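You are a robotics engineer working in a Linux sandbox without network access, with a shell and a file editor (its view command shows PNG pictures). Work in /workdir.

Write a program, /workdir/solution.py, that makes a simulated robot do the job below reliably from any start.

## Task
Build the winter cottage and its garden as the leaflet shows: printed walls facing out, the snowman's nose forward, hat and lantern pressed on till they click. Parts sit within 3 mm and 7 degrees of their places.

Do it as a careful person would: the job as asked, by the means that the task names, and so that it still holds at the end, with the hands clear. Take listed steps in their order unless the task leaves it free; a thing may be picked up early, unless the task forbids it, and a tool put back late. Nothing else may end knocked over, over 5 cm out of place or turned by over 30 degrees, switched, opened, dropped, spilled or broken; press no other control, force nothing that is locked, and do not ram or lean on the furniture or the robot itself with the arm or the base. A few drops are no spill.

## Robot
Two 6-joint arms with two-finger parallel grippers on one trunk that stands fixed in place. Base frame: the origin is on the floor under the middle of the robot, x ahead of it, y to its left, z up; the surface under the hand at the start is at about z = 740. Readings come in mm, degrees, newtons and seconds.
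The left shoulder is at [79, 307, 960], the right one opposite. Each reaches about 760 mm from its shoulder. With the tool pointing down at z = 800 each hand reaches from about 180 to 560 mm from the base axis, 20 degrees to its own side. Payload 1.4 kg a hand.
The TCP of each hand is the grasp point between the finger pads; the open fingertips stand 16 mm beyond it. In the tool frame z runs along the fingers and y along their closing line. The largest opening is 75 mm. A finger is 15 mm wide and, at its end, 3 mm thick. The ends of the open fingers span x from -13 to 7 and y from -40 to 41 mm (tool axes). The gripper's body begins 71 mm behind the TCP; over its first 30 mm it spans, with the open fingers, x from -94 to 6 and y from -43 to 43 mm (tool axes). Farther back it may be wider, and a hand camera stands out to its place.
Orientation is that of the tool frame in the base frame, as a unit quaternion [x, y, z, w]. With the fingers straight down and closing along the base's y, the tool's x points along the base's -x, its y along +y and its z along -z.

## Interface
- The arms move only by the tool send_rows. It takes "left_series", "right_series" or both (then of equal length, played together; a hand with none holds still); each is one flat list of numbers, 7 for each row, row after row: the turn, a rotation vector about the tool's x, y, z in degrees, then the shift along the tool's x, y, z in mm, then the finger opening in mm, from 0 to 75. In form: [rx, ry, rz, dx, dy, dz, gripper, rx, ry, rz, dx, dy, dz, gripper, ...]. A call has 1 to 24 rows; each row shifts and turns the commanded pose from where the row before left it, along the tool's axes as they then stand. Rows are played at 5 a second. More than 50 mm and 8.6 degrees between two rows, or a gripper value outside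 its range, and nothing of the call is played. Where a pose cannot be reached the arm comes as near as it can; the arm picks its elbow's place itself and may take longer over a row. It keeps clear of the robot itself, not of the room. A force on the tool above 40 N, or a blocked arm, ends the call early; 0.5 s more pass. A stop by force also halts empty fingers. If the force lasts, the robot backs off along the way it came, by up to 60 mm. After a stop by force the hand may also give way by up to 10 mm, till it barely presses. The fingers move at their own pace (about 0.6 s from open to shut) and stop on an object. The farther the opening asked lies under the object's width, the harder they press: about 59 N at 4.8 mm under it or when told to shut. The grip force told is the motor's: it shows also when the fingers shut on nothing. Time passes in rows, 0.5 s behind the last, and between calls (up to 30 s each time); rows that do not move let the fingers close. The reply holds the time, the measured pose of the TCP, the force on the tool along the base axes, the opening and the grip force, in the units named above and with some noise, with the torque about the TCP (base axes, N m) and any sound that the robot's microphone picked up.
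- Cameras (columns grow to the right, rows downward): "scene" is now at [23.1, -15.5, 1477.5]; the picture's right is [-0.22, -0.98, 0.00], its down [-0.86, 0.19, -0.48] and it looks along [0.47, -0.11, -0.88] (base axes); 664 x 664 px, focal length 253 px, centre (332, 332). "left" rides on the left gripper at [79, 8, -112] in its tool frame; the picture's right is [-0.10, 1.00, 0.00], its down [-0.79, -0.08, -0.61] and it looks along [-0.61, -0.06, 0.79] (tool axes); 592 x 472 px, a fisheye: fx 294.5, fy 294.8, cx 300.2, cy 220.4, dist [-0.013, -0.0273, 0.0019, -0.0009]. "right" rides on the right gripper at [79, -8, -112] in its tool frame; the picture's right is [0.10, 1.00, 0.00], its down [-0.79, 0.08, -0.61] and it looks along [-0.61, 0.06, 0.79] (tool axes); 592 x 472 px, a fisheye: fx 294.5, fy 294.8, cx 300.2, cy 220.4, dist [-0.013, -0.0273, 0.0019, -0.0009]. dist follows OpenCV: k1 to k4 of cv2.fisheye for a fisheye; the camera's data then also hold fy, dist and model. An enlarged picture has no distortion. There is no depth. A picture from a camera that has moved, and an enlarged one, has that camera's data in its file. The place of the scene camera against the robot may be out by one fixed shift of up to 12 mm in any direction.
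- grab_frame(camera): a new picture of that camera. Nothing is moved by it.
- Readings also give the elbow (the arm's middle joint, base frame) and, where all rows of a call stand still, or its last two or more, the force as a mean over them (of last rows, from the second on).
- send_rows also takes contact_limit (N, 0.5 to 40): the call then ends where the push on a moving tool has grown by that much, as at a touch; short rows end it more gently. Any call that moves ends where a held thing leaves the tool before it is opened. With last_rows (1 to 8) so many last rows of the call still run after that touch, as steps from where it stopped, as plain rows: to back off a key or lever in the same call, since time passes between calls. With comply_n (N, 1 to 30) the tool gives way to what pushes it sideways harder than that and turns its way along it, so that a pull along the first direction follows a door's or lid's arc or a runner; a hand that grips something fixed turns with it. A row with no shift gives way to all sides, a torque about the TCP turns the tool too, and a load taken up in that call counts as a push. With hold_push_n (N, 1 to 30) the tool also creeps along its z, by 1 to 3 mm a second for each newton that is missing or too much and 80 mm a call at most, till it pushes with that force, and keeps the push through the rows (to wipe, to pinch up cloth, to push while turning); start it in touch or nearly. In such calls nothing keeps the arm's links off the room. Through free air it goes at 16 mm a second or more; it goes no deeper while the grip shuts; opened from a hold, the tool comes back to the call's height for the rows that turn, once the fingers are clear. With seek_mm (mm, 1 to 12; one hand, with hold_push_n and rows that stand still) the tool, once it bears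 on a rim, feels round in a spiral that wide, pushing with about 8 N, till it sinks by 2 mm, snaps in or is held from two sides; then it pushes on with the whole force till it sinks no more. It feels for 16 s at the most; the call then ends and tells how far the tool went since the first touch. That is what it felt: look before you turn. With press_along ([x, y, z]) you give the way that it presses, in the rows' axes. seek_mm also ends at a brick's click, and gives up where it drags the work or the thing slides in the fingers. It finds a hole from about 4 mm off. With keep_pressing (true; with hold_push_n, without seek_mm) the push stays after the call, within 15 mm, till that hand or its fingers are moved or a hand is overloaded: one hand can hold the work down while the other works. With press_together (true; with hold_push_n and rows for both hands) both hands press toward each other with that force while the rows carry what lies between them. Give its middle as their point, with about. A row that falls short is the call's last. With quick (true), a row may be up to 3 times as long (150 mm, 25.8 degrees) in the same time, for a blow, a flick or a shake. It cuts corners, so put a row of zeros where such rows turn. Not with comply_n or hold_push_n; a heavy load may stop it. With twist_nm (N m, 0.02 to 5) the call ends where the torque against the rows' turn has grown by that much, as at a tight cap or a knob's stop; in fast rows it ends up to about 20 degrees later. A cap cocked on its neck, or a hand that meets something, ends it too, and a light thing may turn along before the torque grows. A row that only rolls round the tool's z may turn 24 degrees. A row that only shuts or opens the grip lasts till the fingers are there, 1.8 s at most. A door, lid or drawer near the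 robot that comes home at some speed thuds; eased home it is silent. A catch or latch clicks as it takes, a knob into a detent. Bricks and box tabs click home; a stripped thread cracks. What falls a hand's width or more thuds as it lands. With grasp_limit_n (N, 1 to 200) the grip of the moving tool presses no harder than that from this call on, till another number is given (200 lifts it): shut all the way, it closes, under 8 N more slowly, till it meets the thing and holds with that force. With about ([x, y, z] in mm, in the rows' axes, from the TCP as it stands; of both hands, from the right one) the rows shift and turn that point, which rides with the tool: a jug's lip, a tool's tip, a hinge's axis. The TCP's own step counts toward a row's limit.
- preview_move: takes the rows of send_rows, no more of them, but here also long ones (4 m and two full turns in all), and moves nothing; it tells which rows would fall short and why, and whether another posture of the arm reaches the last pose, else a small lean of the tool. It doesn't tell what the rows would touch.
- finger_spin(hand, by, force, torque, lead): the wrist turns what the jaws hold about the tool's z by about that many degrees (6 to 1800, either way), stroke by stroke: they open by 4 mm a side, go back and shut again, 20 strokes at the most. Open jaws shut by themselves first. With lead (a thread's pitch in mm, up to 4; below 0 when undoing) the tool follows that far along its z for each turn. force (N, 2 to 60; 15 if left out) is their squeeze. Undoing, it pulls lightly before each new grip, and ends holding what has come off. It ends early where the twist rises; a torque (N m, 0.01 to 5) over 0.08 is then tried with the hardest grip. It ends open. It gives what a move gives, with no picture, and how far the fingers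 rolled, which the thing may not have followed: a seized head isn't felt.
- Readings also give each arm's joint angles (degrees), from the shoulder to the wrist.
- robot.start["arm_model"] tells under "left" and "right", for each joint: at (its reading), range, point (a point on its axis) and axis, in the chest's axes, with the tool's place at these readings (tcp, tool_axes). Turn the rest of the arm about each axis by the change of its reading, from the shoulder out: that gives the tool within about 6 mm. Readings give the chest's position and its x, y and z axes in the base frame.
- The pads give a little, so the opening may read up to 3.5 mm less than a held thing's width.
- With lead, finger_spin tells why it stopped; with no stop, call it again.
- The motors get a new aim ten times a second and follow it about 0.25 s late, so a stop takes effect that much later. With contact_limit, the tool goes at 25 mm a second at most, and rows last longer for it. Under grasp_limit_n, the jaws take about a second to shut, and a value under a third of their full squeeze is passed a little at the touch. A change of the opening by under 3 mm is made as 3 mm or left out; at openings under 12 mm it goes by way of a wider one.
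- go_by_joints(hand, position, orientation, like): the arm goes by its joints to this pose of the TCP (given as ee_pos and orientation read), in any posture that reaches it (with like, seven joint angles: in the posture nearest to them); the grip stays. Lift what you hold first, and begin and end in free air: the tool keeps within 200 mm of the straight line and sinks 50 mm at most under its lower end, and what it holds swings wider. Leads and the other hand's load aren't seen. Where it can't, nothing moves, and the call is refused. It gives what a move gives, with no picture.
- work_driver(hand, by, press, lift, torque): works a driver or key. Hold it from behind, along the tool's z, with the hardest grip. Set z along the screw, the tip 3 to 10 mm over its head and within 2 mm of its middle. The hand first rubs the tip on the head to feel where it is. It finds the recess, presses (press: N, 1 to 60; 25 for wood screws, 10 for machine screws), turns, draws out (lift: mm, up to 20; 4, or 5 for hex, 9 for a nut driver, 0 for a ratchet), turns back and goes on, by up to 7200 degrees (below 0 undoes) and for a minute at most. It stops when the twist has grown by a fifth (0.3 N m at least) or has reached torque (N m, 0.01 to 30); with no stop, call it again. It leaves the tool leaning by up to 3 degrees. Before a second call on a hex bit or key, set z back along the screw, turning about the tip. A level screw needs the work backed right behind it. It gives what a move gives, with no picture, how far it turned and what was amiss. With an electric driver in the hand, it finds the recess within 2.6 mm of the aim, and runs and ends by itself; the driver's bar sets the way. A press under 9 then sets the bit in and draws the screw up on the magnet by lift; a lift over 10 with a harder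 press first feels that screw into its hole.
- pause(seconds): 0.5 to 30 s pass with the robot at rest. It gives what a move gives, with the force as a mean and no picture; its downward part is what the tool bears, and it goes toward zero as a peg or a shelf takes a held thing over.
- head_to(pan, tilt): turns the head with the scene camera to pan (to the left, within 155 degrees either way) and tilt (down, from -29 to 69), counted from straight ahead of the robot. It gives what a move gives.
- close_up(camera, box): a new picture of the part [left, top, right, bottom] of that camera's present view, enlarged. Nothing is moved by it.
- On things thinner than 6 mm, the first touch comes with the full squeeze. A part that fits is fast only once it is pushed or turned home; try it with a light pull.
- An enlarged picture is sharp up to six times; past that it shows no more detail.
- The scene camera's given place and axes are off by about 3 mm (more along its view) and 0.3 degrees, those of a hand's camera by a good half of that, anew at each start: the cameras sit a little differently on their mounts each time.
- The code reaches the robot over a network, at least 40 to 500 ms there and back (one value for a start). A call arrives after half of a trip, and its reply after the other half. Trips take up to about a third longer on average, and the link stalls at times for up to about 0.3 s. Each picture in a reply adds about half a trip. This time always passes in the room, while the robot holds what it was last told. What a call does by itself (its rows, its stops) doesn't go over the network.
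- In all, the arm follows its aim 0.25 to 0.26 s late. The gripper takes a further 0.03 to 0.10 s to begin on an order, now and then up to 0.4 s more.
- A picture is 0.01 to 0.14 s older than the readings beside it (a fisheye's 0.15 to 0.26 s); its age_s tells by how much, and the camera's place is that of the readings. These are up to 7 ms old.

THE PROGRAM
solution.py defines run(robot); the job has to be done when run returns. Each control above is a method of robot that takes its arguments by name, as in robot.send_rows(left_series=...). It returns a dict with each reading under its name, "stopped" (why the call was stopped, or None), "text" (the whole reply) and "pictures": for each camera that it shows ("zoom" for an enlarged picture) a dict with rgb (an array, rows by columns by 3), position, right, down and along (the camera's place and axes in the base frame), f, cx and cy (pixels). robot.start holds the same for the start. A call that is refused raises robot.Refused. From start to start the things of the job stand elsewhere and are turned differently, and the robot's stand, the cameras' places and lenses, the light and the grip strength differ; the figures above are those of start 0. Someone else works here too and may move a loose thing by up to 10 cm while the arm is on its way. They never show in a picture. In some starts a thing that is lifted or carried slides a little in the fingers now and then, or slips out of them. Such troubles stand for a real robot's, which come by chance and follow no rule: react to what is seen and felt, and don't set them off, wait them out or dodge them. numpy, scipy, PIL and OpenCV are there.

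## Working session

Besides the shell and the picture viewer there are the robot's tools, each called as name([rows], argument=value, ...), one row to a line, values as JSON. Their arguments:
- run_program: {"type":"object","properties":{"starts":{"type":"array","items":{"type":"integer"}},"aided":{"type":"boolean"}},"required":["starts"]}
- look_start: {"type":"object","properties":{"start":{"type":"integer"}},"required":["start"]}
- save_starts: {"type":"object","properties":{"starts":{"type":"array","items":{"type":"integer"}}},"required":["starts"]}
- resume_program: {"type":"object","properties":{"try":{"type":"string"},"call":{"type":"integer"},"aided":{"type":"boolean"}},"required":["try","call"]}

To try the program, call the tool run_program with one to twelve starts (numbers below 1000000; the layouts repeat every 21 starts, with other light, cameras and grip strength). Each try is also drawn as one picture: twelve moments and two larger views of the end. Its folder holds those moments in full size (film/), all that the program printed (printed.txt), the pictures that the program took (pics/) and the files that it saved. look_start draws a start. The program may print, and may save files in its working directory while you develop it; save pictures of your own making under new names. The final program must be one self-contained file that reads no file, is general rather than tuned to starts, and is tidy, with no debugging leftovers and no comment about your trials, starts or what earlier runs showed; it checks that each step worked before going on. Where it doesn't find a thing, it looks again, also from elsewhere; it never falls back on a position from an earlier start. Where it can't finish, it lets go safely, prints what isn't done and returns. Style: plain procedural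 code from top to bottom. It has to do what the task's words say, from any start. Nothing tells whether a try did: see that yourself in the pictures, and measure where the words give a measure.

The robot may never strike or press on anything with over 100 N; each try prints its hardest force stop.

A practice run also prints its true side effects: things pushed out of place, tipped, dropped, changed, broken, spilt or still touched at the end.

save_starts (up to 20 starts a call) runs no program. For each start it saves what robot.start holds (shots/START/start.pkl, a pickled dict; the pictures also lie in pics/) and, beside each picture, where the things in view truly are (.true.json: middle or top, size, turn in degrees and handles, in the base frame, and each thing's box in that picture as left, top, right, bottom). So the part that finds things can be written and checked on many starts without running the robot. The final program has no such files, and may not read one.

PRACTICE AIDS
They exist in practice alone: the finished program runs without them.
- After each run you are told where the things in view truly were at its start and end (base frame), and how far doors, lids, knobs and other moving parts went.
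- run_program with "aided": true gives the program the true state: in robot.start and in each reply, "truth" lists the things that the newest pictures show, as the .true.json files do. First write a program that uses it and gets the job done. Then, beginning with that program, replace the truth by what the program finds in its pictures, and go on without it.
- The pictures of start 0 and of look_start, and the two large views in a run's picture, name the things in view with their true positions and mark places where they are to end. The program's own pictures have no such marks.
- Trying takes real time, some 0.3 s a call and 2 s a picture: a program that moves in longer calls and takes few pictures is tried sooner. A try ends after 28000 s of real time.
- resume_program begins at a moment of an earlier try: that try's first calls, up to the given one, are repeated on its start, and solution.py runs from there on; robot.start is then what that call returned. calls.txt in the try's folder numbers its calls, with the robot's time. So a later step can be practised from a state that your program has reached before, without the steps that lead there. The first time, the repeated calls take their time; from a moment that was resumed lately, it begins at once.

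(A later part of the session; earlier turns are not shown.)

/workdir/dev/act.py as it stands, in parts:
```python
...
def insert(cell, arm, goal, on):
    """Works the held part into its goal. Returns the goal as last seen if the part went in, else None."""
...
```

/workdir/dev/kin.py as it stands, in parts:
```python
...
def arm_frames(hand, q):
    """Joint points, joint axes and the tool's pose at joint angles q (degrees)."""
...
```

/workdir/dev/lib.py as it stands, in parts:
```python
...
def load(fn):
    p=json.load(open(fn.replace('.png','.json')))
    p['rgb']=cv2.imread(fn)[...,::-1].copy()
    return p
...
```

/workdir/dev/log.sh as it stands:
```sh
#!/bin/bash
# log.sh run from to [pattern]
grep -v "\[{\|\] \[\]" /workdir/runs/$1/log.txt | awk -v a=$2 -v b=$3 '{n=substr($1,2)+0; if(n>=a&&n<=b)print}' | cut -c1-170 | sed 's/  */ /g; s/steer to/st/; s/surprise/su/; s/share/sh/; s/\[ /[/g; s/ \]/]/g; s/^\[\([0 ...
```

View /workdir/pics/a.png

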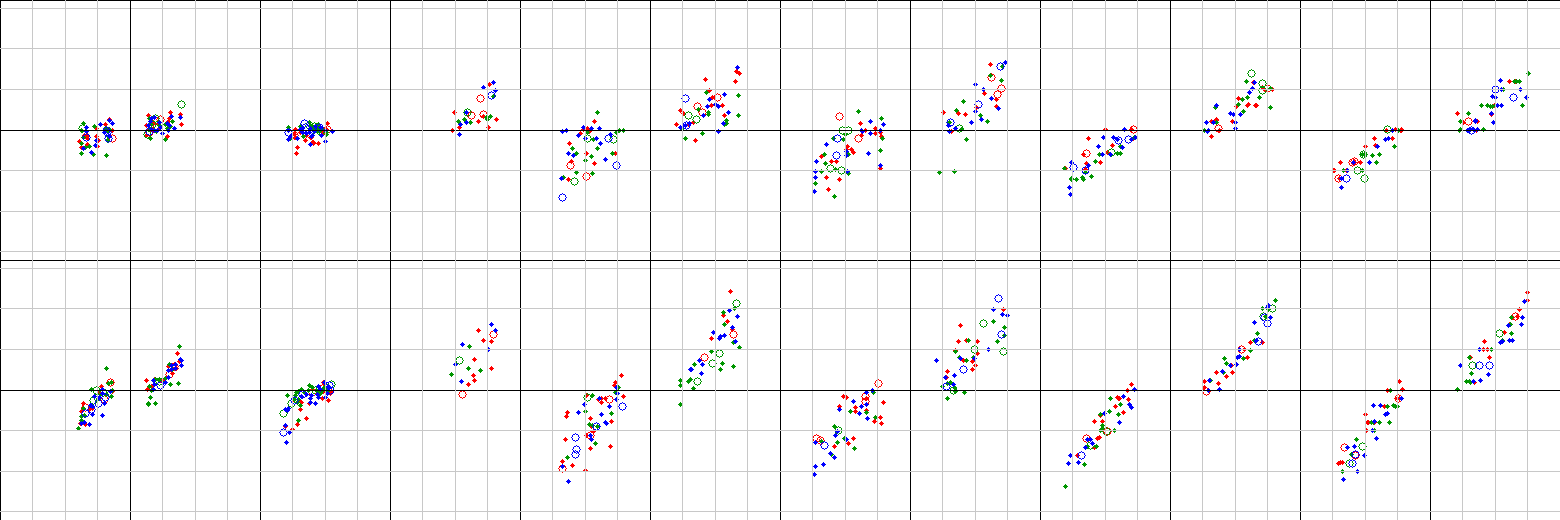

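```bash
cd /workdir; cat > /tmp/a.py <<'EOF'
import pickle,numpy as np,sys
sys.path.insert(0,'dev')
from lib import arm_frames
from scipy.optimize import least_squares
np.set_printoptions(precision=2,suppress=True,linewidth=200)
def dead(x,L): return np.sign(x)*0.08*np.logaddexp(0,(np.abs(x)-L)/0.08)
for s in (13,15,2):
    L=pickle.load(open(f'runs/020_start{s}/log.pkl','rb'))
    sh=np.array([l[0] for l in L]);A=np.array([l[2] for l in L]);D=np.array([l[4]-l[1] for l in L]);print(s,L[0][1])
    P=np.vstack([np.zeros(6),A[:-1]]);R=[]
    for j in range(6):
        def f(p,full): return np.where(sh,p[0],p[1])*dead(A[:,j]-p[2]+full*(np.delete(A,j,1)@p[4:9]+P[:,1:4]@p[9:12]),p[3])-D[:,j]
        x0=np.r_[1,.5,0,.5,np.zeros(8)]
        r0=least_squares(f,x0,args=(0,));r=least_squares(f,x0,args=(1,));R.append(r0.fun)
        print(' J%d'%(j+1),r0.x[:4],'rms %.2f'%r0.fun.std(),'| full',r.x[4:9],r.x[9:],'rms %.2f'%r.fun.std())
    R=np.array(R).T;print(' corr 23 %.2f 34 %.2f 24 %.2f'%(np.corrcoef(R.T)[1,2],np.corrcoef(R.T)[2,3],np.corrcoef(R.T)[1,3]),'auto',[round(np.corrcoef(R[1:,j],R[:-1,j])[0,1],2) for j in range(6)])
    p,ax,T=arm_frames('left' if s==2 else 'right',L[0][1]);J=np.radians(np.cross(ax,T[:3,3]-p)).T
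    single=(A!=0).sum(1)==1
    print(' xyz rms multi',(R[~single]@J.T).std(0),'single',(R[single]@J.T).std(0))
EOF
python3 /tmp/a.py
```

```text
13 [10.03 45.57 59.39 75.1  89.78 10.  ]
 J1 [ 0.9   0.38 -0.01  0.37] rms 0.07 | full [-0.04  0.01 -0.    0.02 -0.02] [ 0.04  0.03 -0.  ] rms 0.06
 J2 [ 0.86  0.41 -0.08  1.03] rms 0.10 | full [-0.06 -0.11 -0.01 -0.01 -0.09] [0.07 0.02 0.11] rms 0.09
 J3 [ 0.84  0.45 -0.12  0.31] rms 0.18 | full [-0.04 -0.04  0.02  0.04  0.08] [-0.02  0.02 -0.1 ] rms 0.17
 J4 [ 0.53  0.37 -0.12  0.13] rms 0.16 | full [-0.02  0.09 -0.07  0.06 -0.03] [0.03 0.01 0.12] rms 0.15
 J5 [0.98 0.56 0.01 0.63] rms 0.08 | full [-0.03 -0.   -0.02 -0.01 -0.04] [ 0.   -0.01  0.03] rms 0.08
 J6 [ 1.06  0.62 -0.06  0.49] rms 0.07 | full [ 0.02 -0.01  0.01 -0.03 -0.01] [0.01 0.01 0.02] rms 0.07
 corr 23 -0.51 34 -0.56 24 0.45 auto [np.float64(-0.22), np.float64(-0.05), np.float64(0.16), np.float64(-0.05), np.float64(0.01), np.float64(0.03)]
 xyz rms multi [0.8  0.59 0.78] single [0.51 0.4  0.58]
15 [21.25 24.78 96.8  23.81 90.51  0.8 ]
 J1 [ 1.6   0.71 -0.01  0.54] rms 0.11 | full [-0.   -0.05 -0.04 -0.05 -0.1 ] [-0.09 -0.15 -0.01] rms 0.10
 J2 [ 0.45  0.19 -0.38  0.84] rms 0.06 | full [ 0.08 -0.01  0.06 -0.06 -0.12] [-0.11 -0.04 -0.02] rms 0.05
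 J3 [0.87 0.45 0.04 0.48] rms 0.15 | full [ 0.02  0.05 -0.03 -0.05  0.02] [ 0.06 -0.06  0.1 ] rms 0.13
 J4 [0.89 0.55 0.04 0.51] rms 0.19 | full [0.04 0.03 0.08 0.01 0.04] [ 0.06  0.02 -0.05] rms 0.18
 J5 [0.98 0.61 0.02 0.54] rms 0.10 | full [-0.05  0.02 -0.01 -0.06 -0.04] [-0.02  0.01  0.01] rms 0.09
 J6 [0.98 0.59 0.03 0.41] rms 0.08 | full [-0.01  0.   -0.02 -0.03 -0.02] [0.   0.02 0.01] rms 0.08
 corr 23 -0.08 34 -0.51 24 -0.07 auto [np.float64(-0.13), np.float64(0.01), np.float64(0.24), np.float64(0.19), np.float64(-0.06), np.float64(-0.1)]
 xyz rms multi [0.85 0.93 1.1 ] single [0.55 0.73 0.52]
2 [ 33.76  36.7   73.39  66.09 104.52  73.4 ]
 J1 [0.89 0.33 0.03 0.35] rms 0.07 | full [-0.01 -0.02 -0.03  0.   -0.01] [-0.02 -0.02 -0.06] rms 0.07
 J2 [ 1.05  0.57 -0.21  1.05] rms 0.09 | full [ 0.1  -0.02  0.   -0.05  0.07] [-0.01 -0.05  0.01] rms 0.07
 J3 [ 0.9   0.37 -0.02  0.38] rms 0.15 | full [-0.17 -0.    0.03 -0.03 -0.08] [-0.01  0.04 -0.03] rms 0.14
 J4 [ 1.01  0.61 -0.02  0.54] rms 0.15 | full [ 0.01  0.   -0.01 -0.02  0.05] [ 0.06 -0.01 -0.02] rms 0.14
 J5 [0.99 0.63 0.01 0.6 ] rms 0.08 | full [ 0.06 -0.02  0.04 -0.01  0.  ] [ 0.   -0.02  0.01] rms 0.08
 J6 [1.08 0.66 0.07 0.51] rms 0.10 | full [ 0.08  0.02  0.06 -0.03 -0.02] [-0.06  0.02  0.02] rms 0.09
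 corr 23 -0.40 34 -0.62 24 0.46 auto [np.float64(-0.12), np.float64(0.09), np.float64(0.13), np.float64(0.23), np.float64(0.1), np.float64(0.05)]
 xyz rms multi [0.73 0.65 0.8 ] single [0.42 0.46 0.6 ]
```

```bash
cd /workdir; dev/log.sh 019_start13 185 250 | grep -v "inch" | cut -c1-130 | head -24; echo; dev/log.sh 019_start2 135 258 | grep -v "inch" | cut -c1-120 | head -50
```

```text
185 st [0 0 0] off [1.6 1. 13.6] [6.1, -3.3, 5.2] 2.4
188 plan window gable right goal 4.6 [50. 47. 76. 33. 116. 44.]
193 near window gable 0.0 [-9. -9. 0.]
202 search window gable 0.07008376092621135 [116.61 -381.5 741.82] None
202 RESULT window gable False
203 CHECKPOINT door gable cpu 17
203 plan door gable left goal 4.6 [-2. 48. 75. 58. 60. -92.]
206 fit rack sh 0.77 n 1305 su 1.4 d [-0.7 -0.1 0.2] [0.1 -0.2 0.7]
207 fit door gable sh 0.85 n 172 col 0.00 su 0.8 d [0.1 0.3 0.] [0.2 -0.1 0.1]
212 gripped door gable 2.0 56.6
216 fit base sh 0.28 n 778 su 2.3 d [3.4 -1.3 0.] [0. -0.5 -0.]
216 fit base sh 0.34 n 778 su 1.0 d [2.9 -3.9 -1.7] [0.2 0.1 -0.1]
216 GAVE UP door gable
217 st [0 0 0] off [0.7 0.3 8.3] [2.7, -1.4, 6.4] 2.4
220 plan door gable right goal 2.0 [31. 50. 67. 55. 77. -58.]
225 near door gable 0.0 [-9. -9. 0.]
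233 search door gable 0.08111025817852958 [115.83 -16.95 741.67] None
233 RESULT door gable False
234 CHECKPOINT side wall 1 cpu 19
234 plan side wall 1 left goal 6.2 [-7. 36. 103. 46. 50. -97.]
237 fit rack sh 0.75 n 1206 su 0.3 d [-0.4 0.1 0.3] [0. 0. 0.]
238 fit side wall 1 sh 0.90 n 169 col 0.00 su 0.9 d [0.2 0. 0.4] [0.1 -0.1 0.1]
242 gripped side wall 1 2.0 55.6
247 fit base sh 0.38 n 376 su 1.1 d [0. 0.9 -2.2] [0.1 0.2 0.]

135 CHECKPOINT snowman head cpu 14
135 plan snowman head left goal 4.6 [59. 48. 90. 19. 70. -39.]
140 near snowman head 0.43 [0. -9. 0.]
141 fit snowman head sh 0.55 n 99 col 0.60 su 2.1 d [-1.7 -1.9 1.7] [-0.3 0. -2.6]
150 gripped snowman head 0.0 19.0
152 plan snowman head left goal 4.6 [60. 50. 86. 22. 69. -41.]
154 near snowman head 0.63 [6. 6. 0.]
155 fit snowman head sh 0.55 n 97 col 0.63 su 0.8 d [0.3 -0.1 0.8] [-0.1 0. 1.9]
164 gripped snowman head 0.0 7.2
166 plan snowman head left goal 4.6 [59. 49. 87. 21. 69. -40.]
168 near snowman head 0.37 [9. 9. 0.]
169 fit snowman head sh 0.45 n 97 col 0.62 su 2.5 d [2.2 2.7 -1.8] [0.3 0. -0.9]
178 gripped snowman head 0.0 23.5
180 plan snowman head left goal 4.7 [56. 49. 88. 22. 68. -44.]
182 near snowman head 0.32 [9. 3. 0.]
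183 fit snowman head sh 0.41 n 99 col 0.57 su 4.2 d [6.2 2.6 -1.3] [0.3 -0.1 -1.9]
192 gripped snowman head 0.0 43.4
194 NO PLAN snowman head
194 RESULT snowman head False
195 CHECKPOINT hat cpu 15
195 plan hat right goal 1.6 [39. 22. 144. 27. 98. -30.]
200 near hat 0.65 [-3. -3. 0.]
201 fit hat sh 0.76 n 127 col 0.65 su 1.3 d [-1. 0.5 0.5] [-0. -0.1 -0.]
210 gripped hat 0.4 0.1
212 plan hat right goal 1.6 [39. 21. 145. 27. 98. -30.]
214 near hat 0.63 [-3. 0. 0.]
215 fit hat sh 0.88 n 132 col 0.61 su 0.6 d [-0.2 0.7 -0.1] [0.1 -0. -0.]
225 gripped hat 0.0 45.9
227 plan hat right goal 2.0 [41. 26. 141. 31. 100. -28.]
229 near hat 0.53 [3. 6. 0.]
230 fit hat sh 0.90 n 131 col 0.64 su 1.2 d [-1.4 -1.2 -0.1] [0. 0.1 0.]
243 gripped hat 0.0 11.1
245 plan hat right goal 1.6 [40. 22. 144. 27. 97. -30.]
248 near hat 0.76 [-3. -3. 0.]
249 fit hat sh 0.72 n 115 col 0.76 su 1.2 d [1.6 0.1 0.6] [-0. -0. -0.]
251 STOPPED stopped in row 3 (right hand): the arm was blocked (forearm on something outside); the commanded pose is now
253 STOPPED stopped in row 7 (right hand): the arm was blocked (forearm on something outside); the commanded pose is now
255 STOPPED stopped in row 5 (right hand): the force on the tool passed its limit at 40 N (the readings are from after t
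257 STOPPED stopped in row 6 (right hand): the arm was blocked (forearm on something outside); the commanded pose is now
```

```bash
cd /workdir/dev; wc -l *.py
```

```text
   354 act.py
   268 arm.py
    50 base_exp.py
    10 build.py
   107 dev.py
    38 e1.py
   138 e10.py
    23 e11.py
    18 e12.py
    20 e13.py
    15 e2.py
    26 e3.py
    48 e4.py
    51 e5.py
    42 e6.py
    36 e7.py
    22 e8.py
    48 e9.py
   118 find.py
   175 geo.py
     8 head.py
   112 kin.py
    52 lib.py
   194 look.py
    20 ortho.py
   126 plan.py
    95 room.py
   174 shapes.py
    14 sheet.py
   148 survey.py
   194 vis.py
  2744 total
```

```bash
cd /workdir/dev; cat head.py kin.py geo.py arm.py
```

```text
import cv2
import numpy as np
from scipy.ndimage import gaussian_filter1d, maximum_filter1d
from scipy.spatial import ConvexHull
from scipy.spatial.transform import Rotation

PIXEL_CENTRE = 0.5
TABLE = 740.0


# ---------------------------------------------------------------- poses and the arms' geometry

SIDE = {"left": 1.0, "right": -1.0}
JOINT_RANGE = np.array([[-148, 173], [-88, 118], [2, 175], [-88, 88], [2, 178], [-118, 118.0]])
UPPER, FORE, BEND = 264.0, np.hypot(60, 245), np.arctan2(60, 245)
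REACH = 512.0
DOWN = np.diag([-1.0, 1, -1])


def rot(vector):
    """Rotation matrix of a rotation vector in radians."""
    x, y, z = vector
    a = np.sqrt(x * x + y * y + z * z)
    K = np.array([[0, -z, y], [z, 0, -x], [-y, x, 0.0]])
    if a < 1e-9:
        return np.eye(3) + K
    return np.eye(3) + np.sin(a) / a * K + (1 - np.cos(a)) / (a * a) * K @ K


def rotvec(R):
    return Rotation.from_matrix(R).as_rotvec()


def turn(axis, degrees):
    axis = np.eye(3)["xyz".index(axis)] if isinstance(axis, str) else np.asarray(axis, float)
    return rot(axis * np.radians(degrees))


def pose(R=None, p=(0, 0, 0)):
    T = np.eye(4)
    if R is not None:
        T[:3, :3] = R
    T[:3, 3] = p
    return T


def inv(T):
    return pose(T[:3, :3].T, -T[:3, :3].T @ T[:3, 3])


def apply(T, points):
    return np.asarray(points, float) @ T[:3, :3].T + T[:3, 3]


def arm_frames(hand, q):
    """Joint points, joint axes and the tool's pose at joint angles q (degrees)."""
    s = SIDE[hand]
    points = np.array([[60, 300 * s, 919.1], [80, 300 * s, 960], [80, 300 * s, 1224], [20, 300 * s, 1469],
                       [20, 300 * s, 1543], [20, 300 * s, 1543.0]])
    axes = np.array([[0, 0, -s], [0, 1, 0], [0, 1, 0], [0, 1, 0], [-s, 0, 0], [0, 1, 0.0]])
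    T = np.eye(4)
    for i in range(6):
        R = turn(axes[i], q[i])
        step = pose(R, points[i] - R @ points[i])
        points[i], axes[i] = apply(T, points[i]), T[:3, :3] @ axes[i]
        T = T @ step
    return points, axes, T @ pose(np.array([[1, 0, 0], [0, 0, -s], [0, s, 0]]), (64, 133.7 * s, 1543))


def forward(hand, q):
    return arm_frames(hand, q)[2]


def wrist_place(hand, T):
    """Tool poses as: first joint, reach and height of the fourth joint, its pitch, fifth and sixth joint."""
    s = SIDE[hand]
    wrist = T[..., :3, 3] - 44 * T[..., :3, 0] - 166.3 * T[..., :3, 2] - (60, 300 * s, 960)
    azimuth = np.arctan2(wrist[..., 1], wrist[..., 0])
    c, n = np.cos(azimuth)[..., None], np.sin(azimuth)[..., None]
    out, aside, up = c * T[..., 0, :3] + n * T[..., 1, :3], c * T[..., 1, :3] - n * T[..., 0, :3], T[..., 2, :3]
    pitch = np.arctan2(out[..., 2], up[..., 2]) % (2 * np.pi)
    hinge = np.cos(pitch)[..., None] * out - np.sin(pitch)[..., None] * up
    return np.stack([np.degrees(-s * azimuth), np.hypot(wrist[..., 0], wrist[..., 1]) - 20 - 74 * np.sin(pitch),
                     wrist[..., 2] - 74 * np.cos(pitch), np.degrees(pitch),
                     np.degrees(np.arccos(np.clip(-s * aside[..., 2], -1, 1))),
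                     np.degrees(np.arctan2(s * hinge[..., 1], hinge[..., 0]))], -1)


def joints_at(place):
    """Joint angles, elbow up, for such a place; one that is too far is drawn in at the same height."""
    q1, r, h, pitch, q5, q6 = np.moveaxis(place, -1, 0)
    r = np.minimum(r, np.sqrt(np.maximum((REACH + 2) ** 2 - h * h, 1)))
    c = np.clip((r * r + h * h - UPPER ** 2 - FORE ** 2) / (2 * UPPER * FORE), -1, 1)
    q2 = np.degrees(np.arctan2(r, h) - np.arctan2(FORE * np.sqrt(1 - c * c), UPPER + FORE * c))
    q3 = np.degrees(np.arccos(c) + BEND)
    return np.stack([q1, q2, q3, pitch - q2 - q3, q5, q6], -1)


def inverse(hand, T):
    return joints_at(wrist_place(hand, T))


def read_pose(reply, hand):
    return pose(Rotation.from_quat(reply[hand + "_orientation"]).as_matrix(), reply[hand + "_ee_pos"])


def read_joints(reply, hand):
    return np.array(reply[hand + "_joint angles"], float)[[0, 1, 3, 4, 5, 6]]


def best_joints(reply, hand):
    """The joint angles that agree best with the rounded readings of joints, elbow and tool."""
    q = read_joints(reply, hand)
    points, axes, T = arm_frames(hand, q)
    told = read_pose(reply, hand)
    tool = np.radians(np.cross(axes, T[:3, 3] - points)).T
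    elbow = np.radians(np.cross(axes, points[2] - points)).T * [1, 1, 0, 0, 0, 0]
    A = np.vstack([np.eye(6) / 0.035, tool / 0.08, elbow / 0.35])
    b = np.hstack([np.zeros(6), (told[:3, 3] - T[:3, 3]) / 0.08, (reply[hand + "_elbow"] - points[2]) / 0.35])
    return q + np.linalg.lstsq(A, b, rcond=None)[0]


# ---------------------------------------------------------------- shapes

def solid(points):
    """A convex piece: its faces as half-spaces, and a sphere around it."""
    points = np.asarray(points, float)
    faces = np.unique(ConvexHull(points).equations.round(5), axis=0)
    centre = (points.min(0) + points.max(0)) / 2
    return {"normals": faces[:, :3], "offsets": faces[:, 3], "centre": centre, "corners": points,
            "radius": np.linalg.norm(points - centre, axis=1).max()}


def box(x0, x1, y0, y1, z0, z1):
    return np.array([[x, y, z] for x in (x0, x1) for y in (y0, y1) for z in (z0, z1)], float)


def ring(r, z, n=24, centre=(0, 0)):
    a = np.arange(n) * 2 * np.pi / n
    return np.stack([centre[0] + r * np.cos(a), centre[1] + r * np.sin(a), np.full(n, float(z))], 1)


def line_marks(a, b, step=2.0, bright=(0, 0, 0), trim=0.6):
    """Points along a straight edge, as rows of: point, tangent, way to the brighter side (zero if unknown)."""
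    a, b = np.asarray(a, float), np.asarray(b, float)
    length = np.linalg.norm(b - a)
    n = max(2, int(round(length / step)))
    trim = min(trim, length / 4)
    t = (b - a) / length
    points = a + np.outer(trim + (np.arange(n) + 0.5) / n * (length - 2 * trim), t)
    return np.hstack([points, np.tile(t, (n, 1)), np.tile(bright, (n, 1))])


def loop_marks(corners, step=2.0, bright=0):
    """Edges of a closed outline; for a level, counter-clockwise one, bright is +1 inside or -1 outside."""
    corners = np.asarray(corners, float)
    marks = []
    for a, b in zip(corners, np.roll(corners, -1, 0)):
        inward = np.cross([0, 0, 1], b - a) / np.linalg.norm(b - a)
        marks.append(line_marks(a, b, step, bright * inward))
    return np.vstack(marks)


def circle_marks(r, z, centre=(0, 0), step=2.0, bright=0):
    n = max(16, int(2 * np.pi * r / step))
    out = ring(1, 0, n)
    return np.hstack([ring(r, z, n, centre), np.cross([0, 0, 1], out), -bright * out])


def rectangle(cx, cy, lx, ly, z):
    return [(cx - lx / 2, cy - ly / 2, z), (cx + lx / 2, cy - ly / 2, z),
            (cx + lx / 2, cy + ly / 2, z), (cx - lx / 2, cy + ly / 2, z)]


def surface_points(corners, step):
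    """Points with normals spread over the faces of a convex piece."""
    hull = ConvexHull(corners)
    rows = []
    for triangle, face in zip(hull.simplices, hull.equations):
        a, b, c = hull.points[triangle]
        n = int(np.ceil(max(np.linalg.norm(b - a), np.linalg.norm(c - a), np.linalg.norm(c - b)) / step * 1.5))
        i, j = np.nonzero(np.add.outer(np.arange(n + 1), np.arange(n + 1)) <= n)
        points = a + np.outer(i / n, b - a) + np.outer(j / n, c - a)
        rows.append(np.hstack([points, np.tile(face[:3], (len(i), 1))]))
    rows = np.vstack(rows)
    return rows[np.unique(np.round(rows[:, :3] / step + 0.21), axis=0, return_index=True)[1]]


def whole(solids, marks, contour, skin, materials):
    corners = np.vstack([piece["corners"] for piece in solids])
    centre = (corners.min(0) + corners.max(0)) / 2
    return {"solids": solids, "marks": np.vstack([np.zeros((0, 9))] + list(marks)), "skin": skin,
            "contour": np.array(contour, float).reshape(-1, 4), "materials": np.array(materials, "U6"),
            "corners": corners, "centre": centre, "radius": np.linalg.norm(corners - centre, axis=1).max()}


def shape(pieces, marks=(), contour=(), step=3.0):
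    """pieces: (corners of a convex piece, its material); marks: edges; contour: profile of the round faces."""
    solids = [solid(corners) for corners, _ in pieces]
    skin, materials = [], []
    for corners, material in pieces:
        rows = surface_points(corners, step)
        rows = rows[distance_to(solids, rows[:, :3] + 0.4 * rows[:, 3:]) > 0]
        skin.append(rows)
        materials += [material] * len(rows)
    return whole(solids, marks, contour, np.vstack(skin), materials)


def turned_shape(sections, circles, pieces=(), marks=(), step=2.0):
    """A round part. sections: convex (radius, height) profiles with materials; circles: its sharp rims."""
    contour, pieces = [], list(pieces)
    for profile, material in sections:
        pieces.append((np.vstack([ring(r, z, 20) for r, z in profile]), material))
        for (r0, z0), (r1, z1) in zip(profile, profile[1:]):
            length = np.hypot(r1 - r0, z1 - z0)
            n = max(1, int(round(length / 1.2)))
            for t in (np.arange(n) + 0.5) / n:
                contour.append((r0 + t * (r1 - r0), z0 + t * (z1 - z0), (z1 - z0) / length, (r0 - r1) / length))
    marks = list(marks) + [circle_marks(r, z, step=1.4) for r, z in circles]
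    return shape(pieces, marks, contour, step)


def joined(members):
    """One shape made of several (shape, pose)."""
    marks, skin, solids = [], [], []
    for form, T in members:
        R = T[:3, :3].T
        marks.append(np.hstack([apply(T, form["marks"][:, :3]), form["marks"][:, 3:6] @ R, form["marks"][:, 6:] @ R]))
        skin.append(np.hstack([apply(T, form["skin"][:, :3]), form["skin"][:, 3:] @ R]))
        solids += [solid(apply(T, piece["corners"])) for piece in form["solids"]]
    return whole(solids, marks, [], np.vstack(skin), np.hstack([form["materials"] for form, _ in members]))


def distance_to(solids, points):
    """Distance of each point from the nearest piece (negative inside; never too large)."""
    best = np.full(len(points), np.inf)
    for piece in solids:
        best = np.minimum(best, (points @ piece["normals"].T + piece["offsets"]).max(1))
    return best


def hidden(solids, eye, points, grow):
    """Which points are hidden from the eye by the pieces, these grown by so many mm."""
    out = np.zeros(len(points), bool)
    rays = points - eye
    squares = (rays * rays).sum(1)
    for piece in solids:
        t = np.clip(rays @ (piece["centre"] - eye) / squares, 0, 1)
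        near = np.linalg.norm(eye + t[:, None] * rays - piece["centre"], axis=1) < piece["radius"] + abs(grow)
        near = np.nonzero(near & ~out)[0]
        if len(near) == 0:
            continue
        start = piece["normals"] @ eye + piece["offsets"] - grow
        slope = rays[near] @ piece["normals"].T
        slope[np.abs(slope) < 1e-9] = 1e-9
        t = -start / slope
        enter = np.where(slope < 0, t, 0).max(1)
        leave = np.where(slope > 0, t, 1).min(1)
        out[near] = np.maximum(enter, 0) < np.minimum(leave, 1)
    return out


def covered(screens, eye, points):
    """screens: (shape, pose, margin) of everything that may stand in the way."""
    out = np.zeros(len(points), bool)
    rays = points - eye
    squares = (rays * rays).sum(1)
    for form, T, margin in screens:
        middle = apply(T, form["centre"]) - eye
        t = np.clip(rays @ middle / squares, 0, 1)
        near = np.nonzero(~out & (np.linalg.norm(t[:, None] * rays - middle, axis=1) < form["radius"] + abs(margin)))[0]
        if len(near):
            back = inv(T)
            out[near] = hidden(form["solids"], apply(back, eye), apply(back, points[near]), margin)
    return out


def visible_marks(form, T, eye, screens=()):
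    """The edges of a shape at pose T that the eye sees, in the base frame."""
    local = apply(inv(T), eye)
    marks = [form["marks"]]
    if len(form["contour"]):
        r, z, nr, nz = form["contour"].T
        c = (nr * r + nz * (z - local[2])) / np.maximum(nr * np.hypot(local[0], local[1]), 1e-9)
        ok = np.abs(c) < 0.98
        for sign in (-1, 1):
            a = np.arctan2(local[1], local[0]) + sign * np.arccos(c[ok])
            points = np.stack([r[ok] * np.cos(a), r[ok] * np.sin(a), z[ok]], 1)
            tangents = np.cross(np.stack([nr[ok] * np.cos(a), nr[ok] * np.sin(a), nz[ok]], 1), points - local)
            tangents /= np.linalg.norm(tangents, axis=1, keepdims=True)
            marks.append(np.hstack([points, tangents, 0 * points]))
    marks = np.vstack(marks)
    marks = marks[~hidden(form["solids"], local, marks[:, :3], -0.08)]
    marks = np.hstack([apply(T, marks[:, :3]), marks[:, 3:6] @ T[:3, :3].T, marks[:, 6:] @ T[:3, :3].T])
    return marks[~covered(screens, eye, marks[:, :3])]


# ---------------------------------------------------------------- where a hand truly is

STIFFNESS = np.array([80, 80, 80, 10, 10, 10.0])  # N m per radian
FRICTION = np.array([0.3, 0.95, 0.5, 0.5, 0.62, 0.52])  # degrees by which a turning joint trails its aim
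JERK = np.array([0.15, 0.25, 0.35, 0.42, 0.39, 0.37])  # the least step of a joint that has stuck
MIDDLE = np.array([450.0, 0, 760])
ERRORS = np.hstack([  # how far each unknown of an arm may be off: its stand, its camera's seat, then those of slack()
    [10] * 3, [0.007] * 3, [1.5] * 3, [0.004] * 3, [0.12] * 6, [2.0] * 6, [0.4] * 4, [0.15] * 2, [0.15] * 3])
PASSING = slice(12, 18)


def new_arm(start, hand):
    q = best_joints(start, hand)
    return {"hand": hand, "q": q, "aim": q, "way": np.zeros(6), "bias": np.zeros(6), "opening": 75.0, "snapped": False,
            "width": start[hand + "_width"], "holds": None, "errors": 0 * ERRORS, "doubt": np.diag(ERRORS ** 2),
            "seat": inv(forward(hand, q)) @ make_view(start["pictures"][hand])["T"],
            "lens": make_view(start["pictures"][hand])}


def slack(hand, q, way):
    """How the links stand off their motors per unit of: passing errors, offsets, sag, and play under load and motion."""
    points, axes, T = arm_frames(hand, q)
    lever = -np.cross(axes, apply(T, (-30, 0, -90)) - points)[:, 2]
    E = np.eye(6)
    return np.hstack([E, E, (E * lever / (300, 300, 300, 100, 100, 100))[:, 1:5], (E * np.tanh(lever / 15))[:, 3:5],
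                      (E * way)[:, [0, 4, 5]]])


def stand(arm):
    return shifted(np.eye(4), MIDDLE, arm["errors"][:6])


def link_angles(arm):
    return arm["q"] + slack(arm["hand"], arm["q"], arm["way"]) @ arm["errors"][12:]


def tool_pose(arm):
    return stand(arm) @ forward(arm["hand"], link_angles(arm))


def camera_pose(arm):
    return tool_pose(arm) @ shifted(arm["seat"], arm["seat"][:3, 3], arm["errors"][6:12])


def carried(twists, start, end):
    """Twists (columns) about one point, told about another."""
    return np.vstack([twists[:3] + np.cross(twists[3:].T, end - start).T, twists[3:]])


def camera_effects(arm, pivot):
    """The twist of the hand's camera about the pivot, per unit of each unknown."""
    points, axes, T = arm_frames(arm["hand"], link_angles(arm))
    joints = np.radians(np.vstack([np.cross(axes, pivot - points).T, axes.T]))
    return np.hstack([carried(np.eye(6), MIDDLE, pivot),
                      carried(np.kron(np.eye(2), T[:3, :3]), apply(T, arm["seat"][:3, 3]), pivot),
                      joints @ slack(arm["hand"], arm["q"], arm["way"])])


def camera_doubt(arm, pivot):
    effects = camera_effects(arm, pivot)
    return effects @ arm["doubt"] @ effects.T


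def learn_errors(arm, pivot, own, found):
    """Updates an arm's unknowns from a fit of something whose place is known, but for the covariance own."""
    effects = camera_effects(arm, pivot)
    gain = arm["doubt"] @ effects.T @ np.linalg.inv(effects @ arm["doubt"] @ effects.T + own)
    rest = np.eye(len(ERRORS)) - gain @ effects
    doubt = rest @ arm["doubt"] @ rest.T + gain @ (found["cov"] + own) @ gain.T
    arm["errors"], arm["doubt"] = arm["errors"] - gain @ found["twist"], (doubt + doubt.T) / 2


def note_reply(arm, reply):
    """Takes in new readings; the passing errors fade with the way gone."""
    q = best_joints(reply, arm["hand"])
    step = q - arm["q"]
    kept = np.ones(len(ERRORS))
    kept[PASSING] = np.exp(-np.linalg.norm(step) / 60)
    arm["errors"] = kept * arm["errors"]
    arm["doubt"] = arm["doubt"] * np.outer(kept, kept) + np.diag((1 - kept ** 2) * ERRORS ** 2)
    arm["q"], arm["width"] = q, reply[arm["hand"] + "_width"]
    arm["snapped"] = arm["snapped"] or "snap" in reply["text"]


# ---------------------------------------------------------------- moving

def sync_command(cell, arm):
    """Sets the arm's command to where the arm stands."""
    T = forward(arm["hand"], arm["q"])
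    arm["aim"] = arm["q"]
    note_reply(arm, cell["robot"].go_by_joints(hand=arm["hand"], position=T[:3, 3].tolist(),
                                               orientation=Rotation.from_matrix(T[:3, :3]).as_quat().tolist()))


def send_aims(cell, arm, aims, **options):
    """Sends the motors through these aims, a row or more for each. Returns why it was stopped, or None."""
    hand, rows = arm["hand"], []
    for aim in aims:
        for n in range(1, 60):
            poses = [forward(hand, q) for q in np.linspace(arm["aim"], aim, n + 1)]
            steps = [inv(a) @ b for a, b in zip(poses, poses[1:])]
            steps = np.array([np.hstack([np.degrees(rotvec(step[:3, :3])), step[:3, 3]]) for step in steps])
            if np.linalg.norm(steps[:, :3], axis=1).max() < 8.5 and np.linalg.norm(steps[:, 3:], axis=1).max() < 49:
                break
        rows += [step + [float(arm["opening"])] for step in steps.tolist()]
        arm["aim"] = aim
    for part in np.array_split(np.array(rows), (len(rows) + 23) // 24):
        reply = cell["robot"].send_rows(**{hand + "_series": part.ravel().tolist()}, **options)
        note_reply(arm, reply)
        if reply["stopped"]:
            sync_command(cell, arm)
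            return reply["stopped"]
    return None


def levers(arm, q, spot=(0, 0, 0)):
    """How a spot, given in the tool's axes, moves per degree of each joint."""
    points, axes, T = arm_frames(arm["hand"], q)
    return np.radians(np.cross(axes, apply(T, spot) - points)).T


def play(cell, arm, links, pushes=None, spot=(0, 0, 0), **options):
    """Moves through these link angles. The aims lead by the joints' friction, and by what the pushes (N) need.

    A move without pushes is a free one: it teaches how far each joint rests off its aim hereabouts.
    """
    hand, way, at, before, bias = arm["hand"], arm["way"], link_angles(arm), arm["q"], arm["bias"]
    span = np.abs(np.array(links) - at).max(0)
    idle = span < 0.4 * JERK
    first = links[min(2, len(links) - 1)] - at
    aims = [before + bias + 0.7 * FRICTION * np.sign(first) * (np.abs(first) > 0.05) * ~idle] if pushes is None else []
    stretch = np.zeros(6)
    for k, q in enumerate(links):
        step = (q - at) * (np.abs(q - at) > 0.02) * ~idle
        stretch = step + stretch * (step * stretch >= 0)
        way, at = np.where(step != 0, np.sign(step), way), at + step
        aims.append(at - slack(hand, at, way) @ arm["errors"][12:] + bias + np.sign(stretch) * FRICTION)
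        if pushes is not None:
            aims[-1] = aims[-1] + np.degrees(np.degrees(pushes[k] @ levers(arm, at, spot)) / 1000 / STIFFNESS)
    stopped = send_aims(cell, arm, np.clip(aims, JOINT_RANGE[:, 0] + 0.5, JOINT_RANGE[:, 1] - 0.5), **options)
    step, lag = arm["q"] - before, arm["aim"] - arm["q"]
    arm["way"] = np.where(span > 2, way, np.where(np.abs(step) > 0.08, np.sign(step), arm["way"]))
    if pushes is None and not stopped:
        bias = bias * np.exp(-np.linalg.norm(span) / 30)
        turned = (np.abs(stretch) > 2) | (step * np.sign(stretch) > 0.6 * JERK)
        bias = bias + 0.4 * turned * (lag - np.sign(stretch) * FRICTION - bias)
        arm["bias"] = np.clip(bias, lag - FRICTION - 0.3 * JERK, lag + FRICTION + 0.3 * JERK).clip(-2.5, 2.5)
    return stopped


def on_arc(arm, q, spot, rise):
    """The link angles q, with the shoulder alone turned so that a spot on the tool rises by so many mm."""
    return q + np.eye(6)[1] * rise / levers(arm, q, spot)[2, 1]


def inch(cell, arm, T, spot, within, above=0):
    """Brings a spot on the tool to its place in the pose T by the joints' least steps. Tells whether it moved.

    With above, it ends that much higher, where the shoulder alone will lower it onto its place.
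    """
    for count in range(7):
        now, q = tool_pose(arm), link_angles(arm)
        effects = np.vstack([levers(arm, q, spot), arm_frames(arm["hand"], q)[1].T])
        miss = np.hstack([apply(now, spot) - apply(T, spot), np.degrees(rotvec(now[:3, :3] @ T[:3, :3].T))])
        weights = np.diag([1, 1, 1, 0.16, 0.16, 0.16])
        if above:
            arc = effects[:, 1] / effects[2, 1]
            miss, weights[:, 2] = miss - above * arc, -weights @ arc
            weights[2, 2] = 0.16
        effects, miss = weights @ effects, weights @ miss
        trace_inch(arm, miss)
        if np.linalg.norm(miss) < within * (1 + 0.08 * count):
            break
        jerks = effects[:, 1:] * JERK[1:]
        middle = np.round(np.linalg.solve(jerks.T @ jerks + 0.05 * np.eye(5), -jerks.T @ miss))
        steps = np.insert(middle + np.indices((5,) * 5).reshape(5, -1).T - 2, 0, 0, axis=1) * JERK
        backlash = slack(arm["hand"], q, np.ones(6))[:, -3:] @ arm["errors"][-3:]
        steps += backlash * (np.sign(steps) - arm["way"]) * (steps != 0)
        costs = ((miss + steps @ effects.T) ** 2).sum(1) + (steps != 0) @ ((0.25 * effects * JERK) ** 2).sum(0)
        if not steps[costs.argmin()].any():
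            break
        arm["asked"] = steps[costs.argmin()]
        play(cell, arm, q + np.outer([0.5, 1], steps[costs.argmin()]))
    return count > 0


def eased(length):
    """Shares of a way, row by row, with a soft start and a softer end; length is counted in full steps."""
    n = int(np.ceil(length)) + 3
    k = np.arange(n)
    speeds = np.minimum(np.minimum(1, 0.45 * (k + 1)), 0.09 * (n - k) ** 1.7)
    return np.cumsum(speeds) / speeds.sum()


def between(A, B, shares, pivot=(0, 0, 0)):
    """Poses on the way from A to B; the pivot, given in their own axes, goes straight."""
    start = apply(A, pivot)
    twist = np.hstack([apply(B, pivot) - start, rotvec(B[:3, :3] @ A[:3, :3].T)])
    return np.array([shifted(A, start, share * twist) for share in shares])


def joints_for(arm, poses):
    return inverse(arm["hand"], inv(stand(arm)) @ np.array(poses))


def follow(cell, arm, poses, pushes=None, spot=(0, 0, 0)):
    return play(cell, arm, joints_for(arm, poses), pushes, spot)


def glide(cell, arm, T, step=20.0):
    """Moves the tool straight to the pose T, by about so many mm a row."""
    A = tool_pose(arm)
    length = max(np.linalg.norm(T[:3, 3] - A[:3, 3]) / step, np.degrees(np.linalg.norm(rotvec(T[:3, :3] @ A[:3, :3].T))) / 6)
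    return follow(cell, arm, between(A, T, eased(length)))


def lifted(T, dz):
    return pose(None, (0, 0, dz)) @ T


def set_fingers(cell, arm, opening, **options):
    arm["opening"] = opening
    send_aims(cell, arm, [arm["aim"]], **options)
    return arm["width"]


def travel(cell, arm, T, opening=None):
    """Takes the hand, with what it holds, over everything to the pose T."""
    hand = arm["hand"]
    cloud = hand_cloud(hand, max(arm["width"], opening or 0))
    if arm["holds"]:
        thing = cell["things"][arm["holds"]]
        cloud = np.vstack([cloud, apply(thing["grip"], thing["form"]["skin"][::2, :3])])
    heights = widened(height_map(cell), 12)
    ends = [wrist_place(hand, inv(stand(arm)) @ end) for end in (tool_pose(arm), T)]
    for swing in (0, 50, 100, 150):
        places = np.linspace(*ends, 31)
        places[:, 1] += swing * np.sin(np.linspace(0, np.pi, 31)) ** 0.7
        for _ in range(2):
            poses = np.array([stand(arm) @ forward(hand, q) for q in joints_at(places)])
            points = cloud @ poses[:, :3, :3].transpose(0, 2, 1) + poses[:, None, :3, 3]
            lift = (height_at(heights, points) - points[..., 2]).max(1) + 15
            lift = np.maximum(gaussian_filter1d(maximum_filter1d(lift, 5), 1.0), lift).clip(0)
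            places[:, 2] += np.minimum(np.maximum.accumulate(lift), np.maximum.accumulate(lift[::-1])[::-1])
        if not at_trunk(points[2:-2], 0).any():
            break
    rows = []
    for leg in (np.array([ends[0], places[0]]), places, np.array([places[-1], ends[1]])):
        steps = np.abs(np.diff(leg, axis=0))
        steps = np.maximum(np.linalg.norm(steps[:, :3] * (9, 1, 1), axis=1) / (42 if len(leg) > 2 else 25),
                           np.linalg.norm(steps[:, [0, 3, 4, 5]], axis=1) / 7.5)
        gone = np.hstack([0, np.cumsum(steps)])
        if gone[-1] > 0.02:
            rows += list(np.stack([np.interp(gone[-1] * eased(gone[-1]), gone, column) for column in leg.T], 1))
    if opening is not None:
        arm["opening"] = opening
    return play(cell, arm, joints_at(np.array(rows))) if rows else None


def parking(hand):
    return pose(turn("z", 55 * SIDE[hand]) @ DOWN, (200, 500 * SIDE[hand], 1000))


def park(cell, arm):
    if np.linalg.norm(tool_pose(arm)[:3, 3] - parking(arm["hand"])[:3, 3]) > 30:
        travel(cell, arm, parking(arm["hand"]))
```

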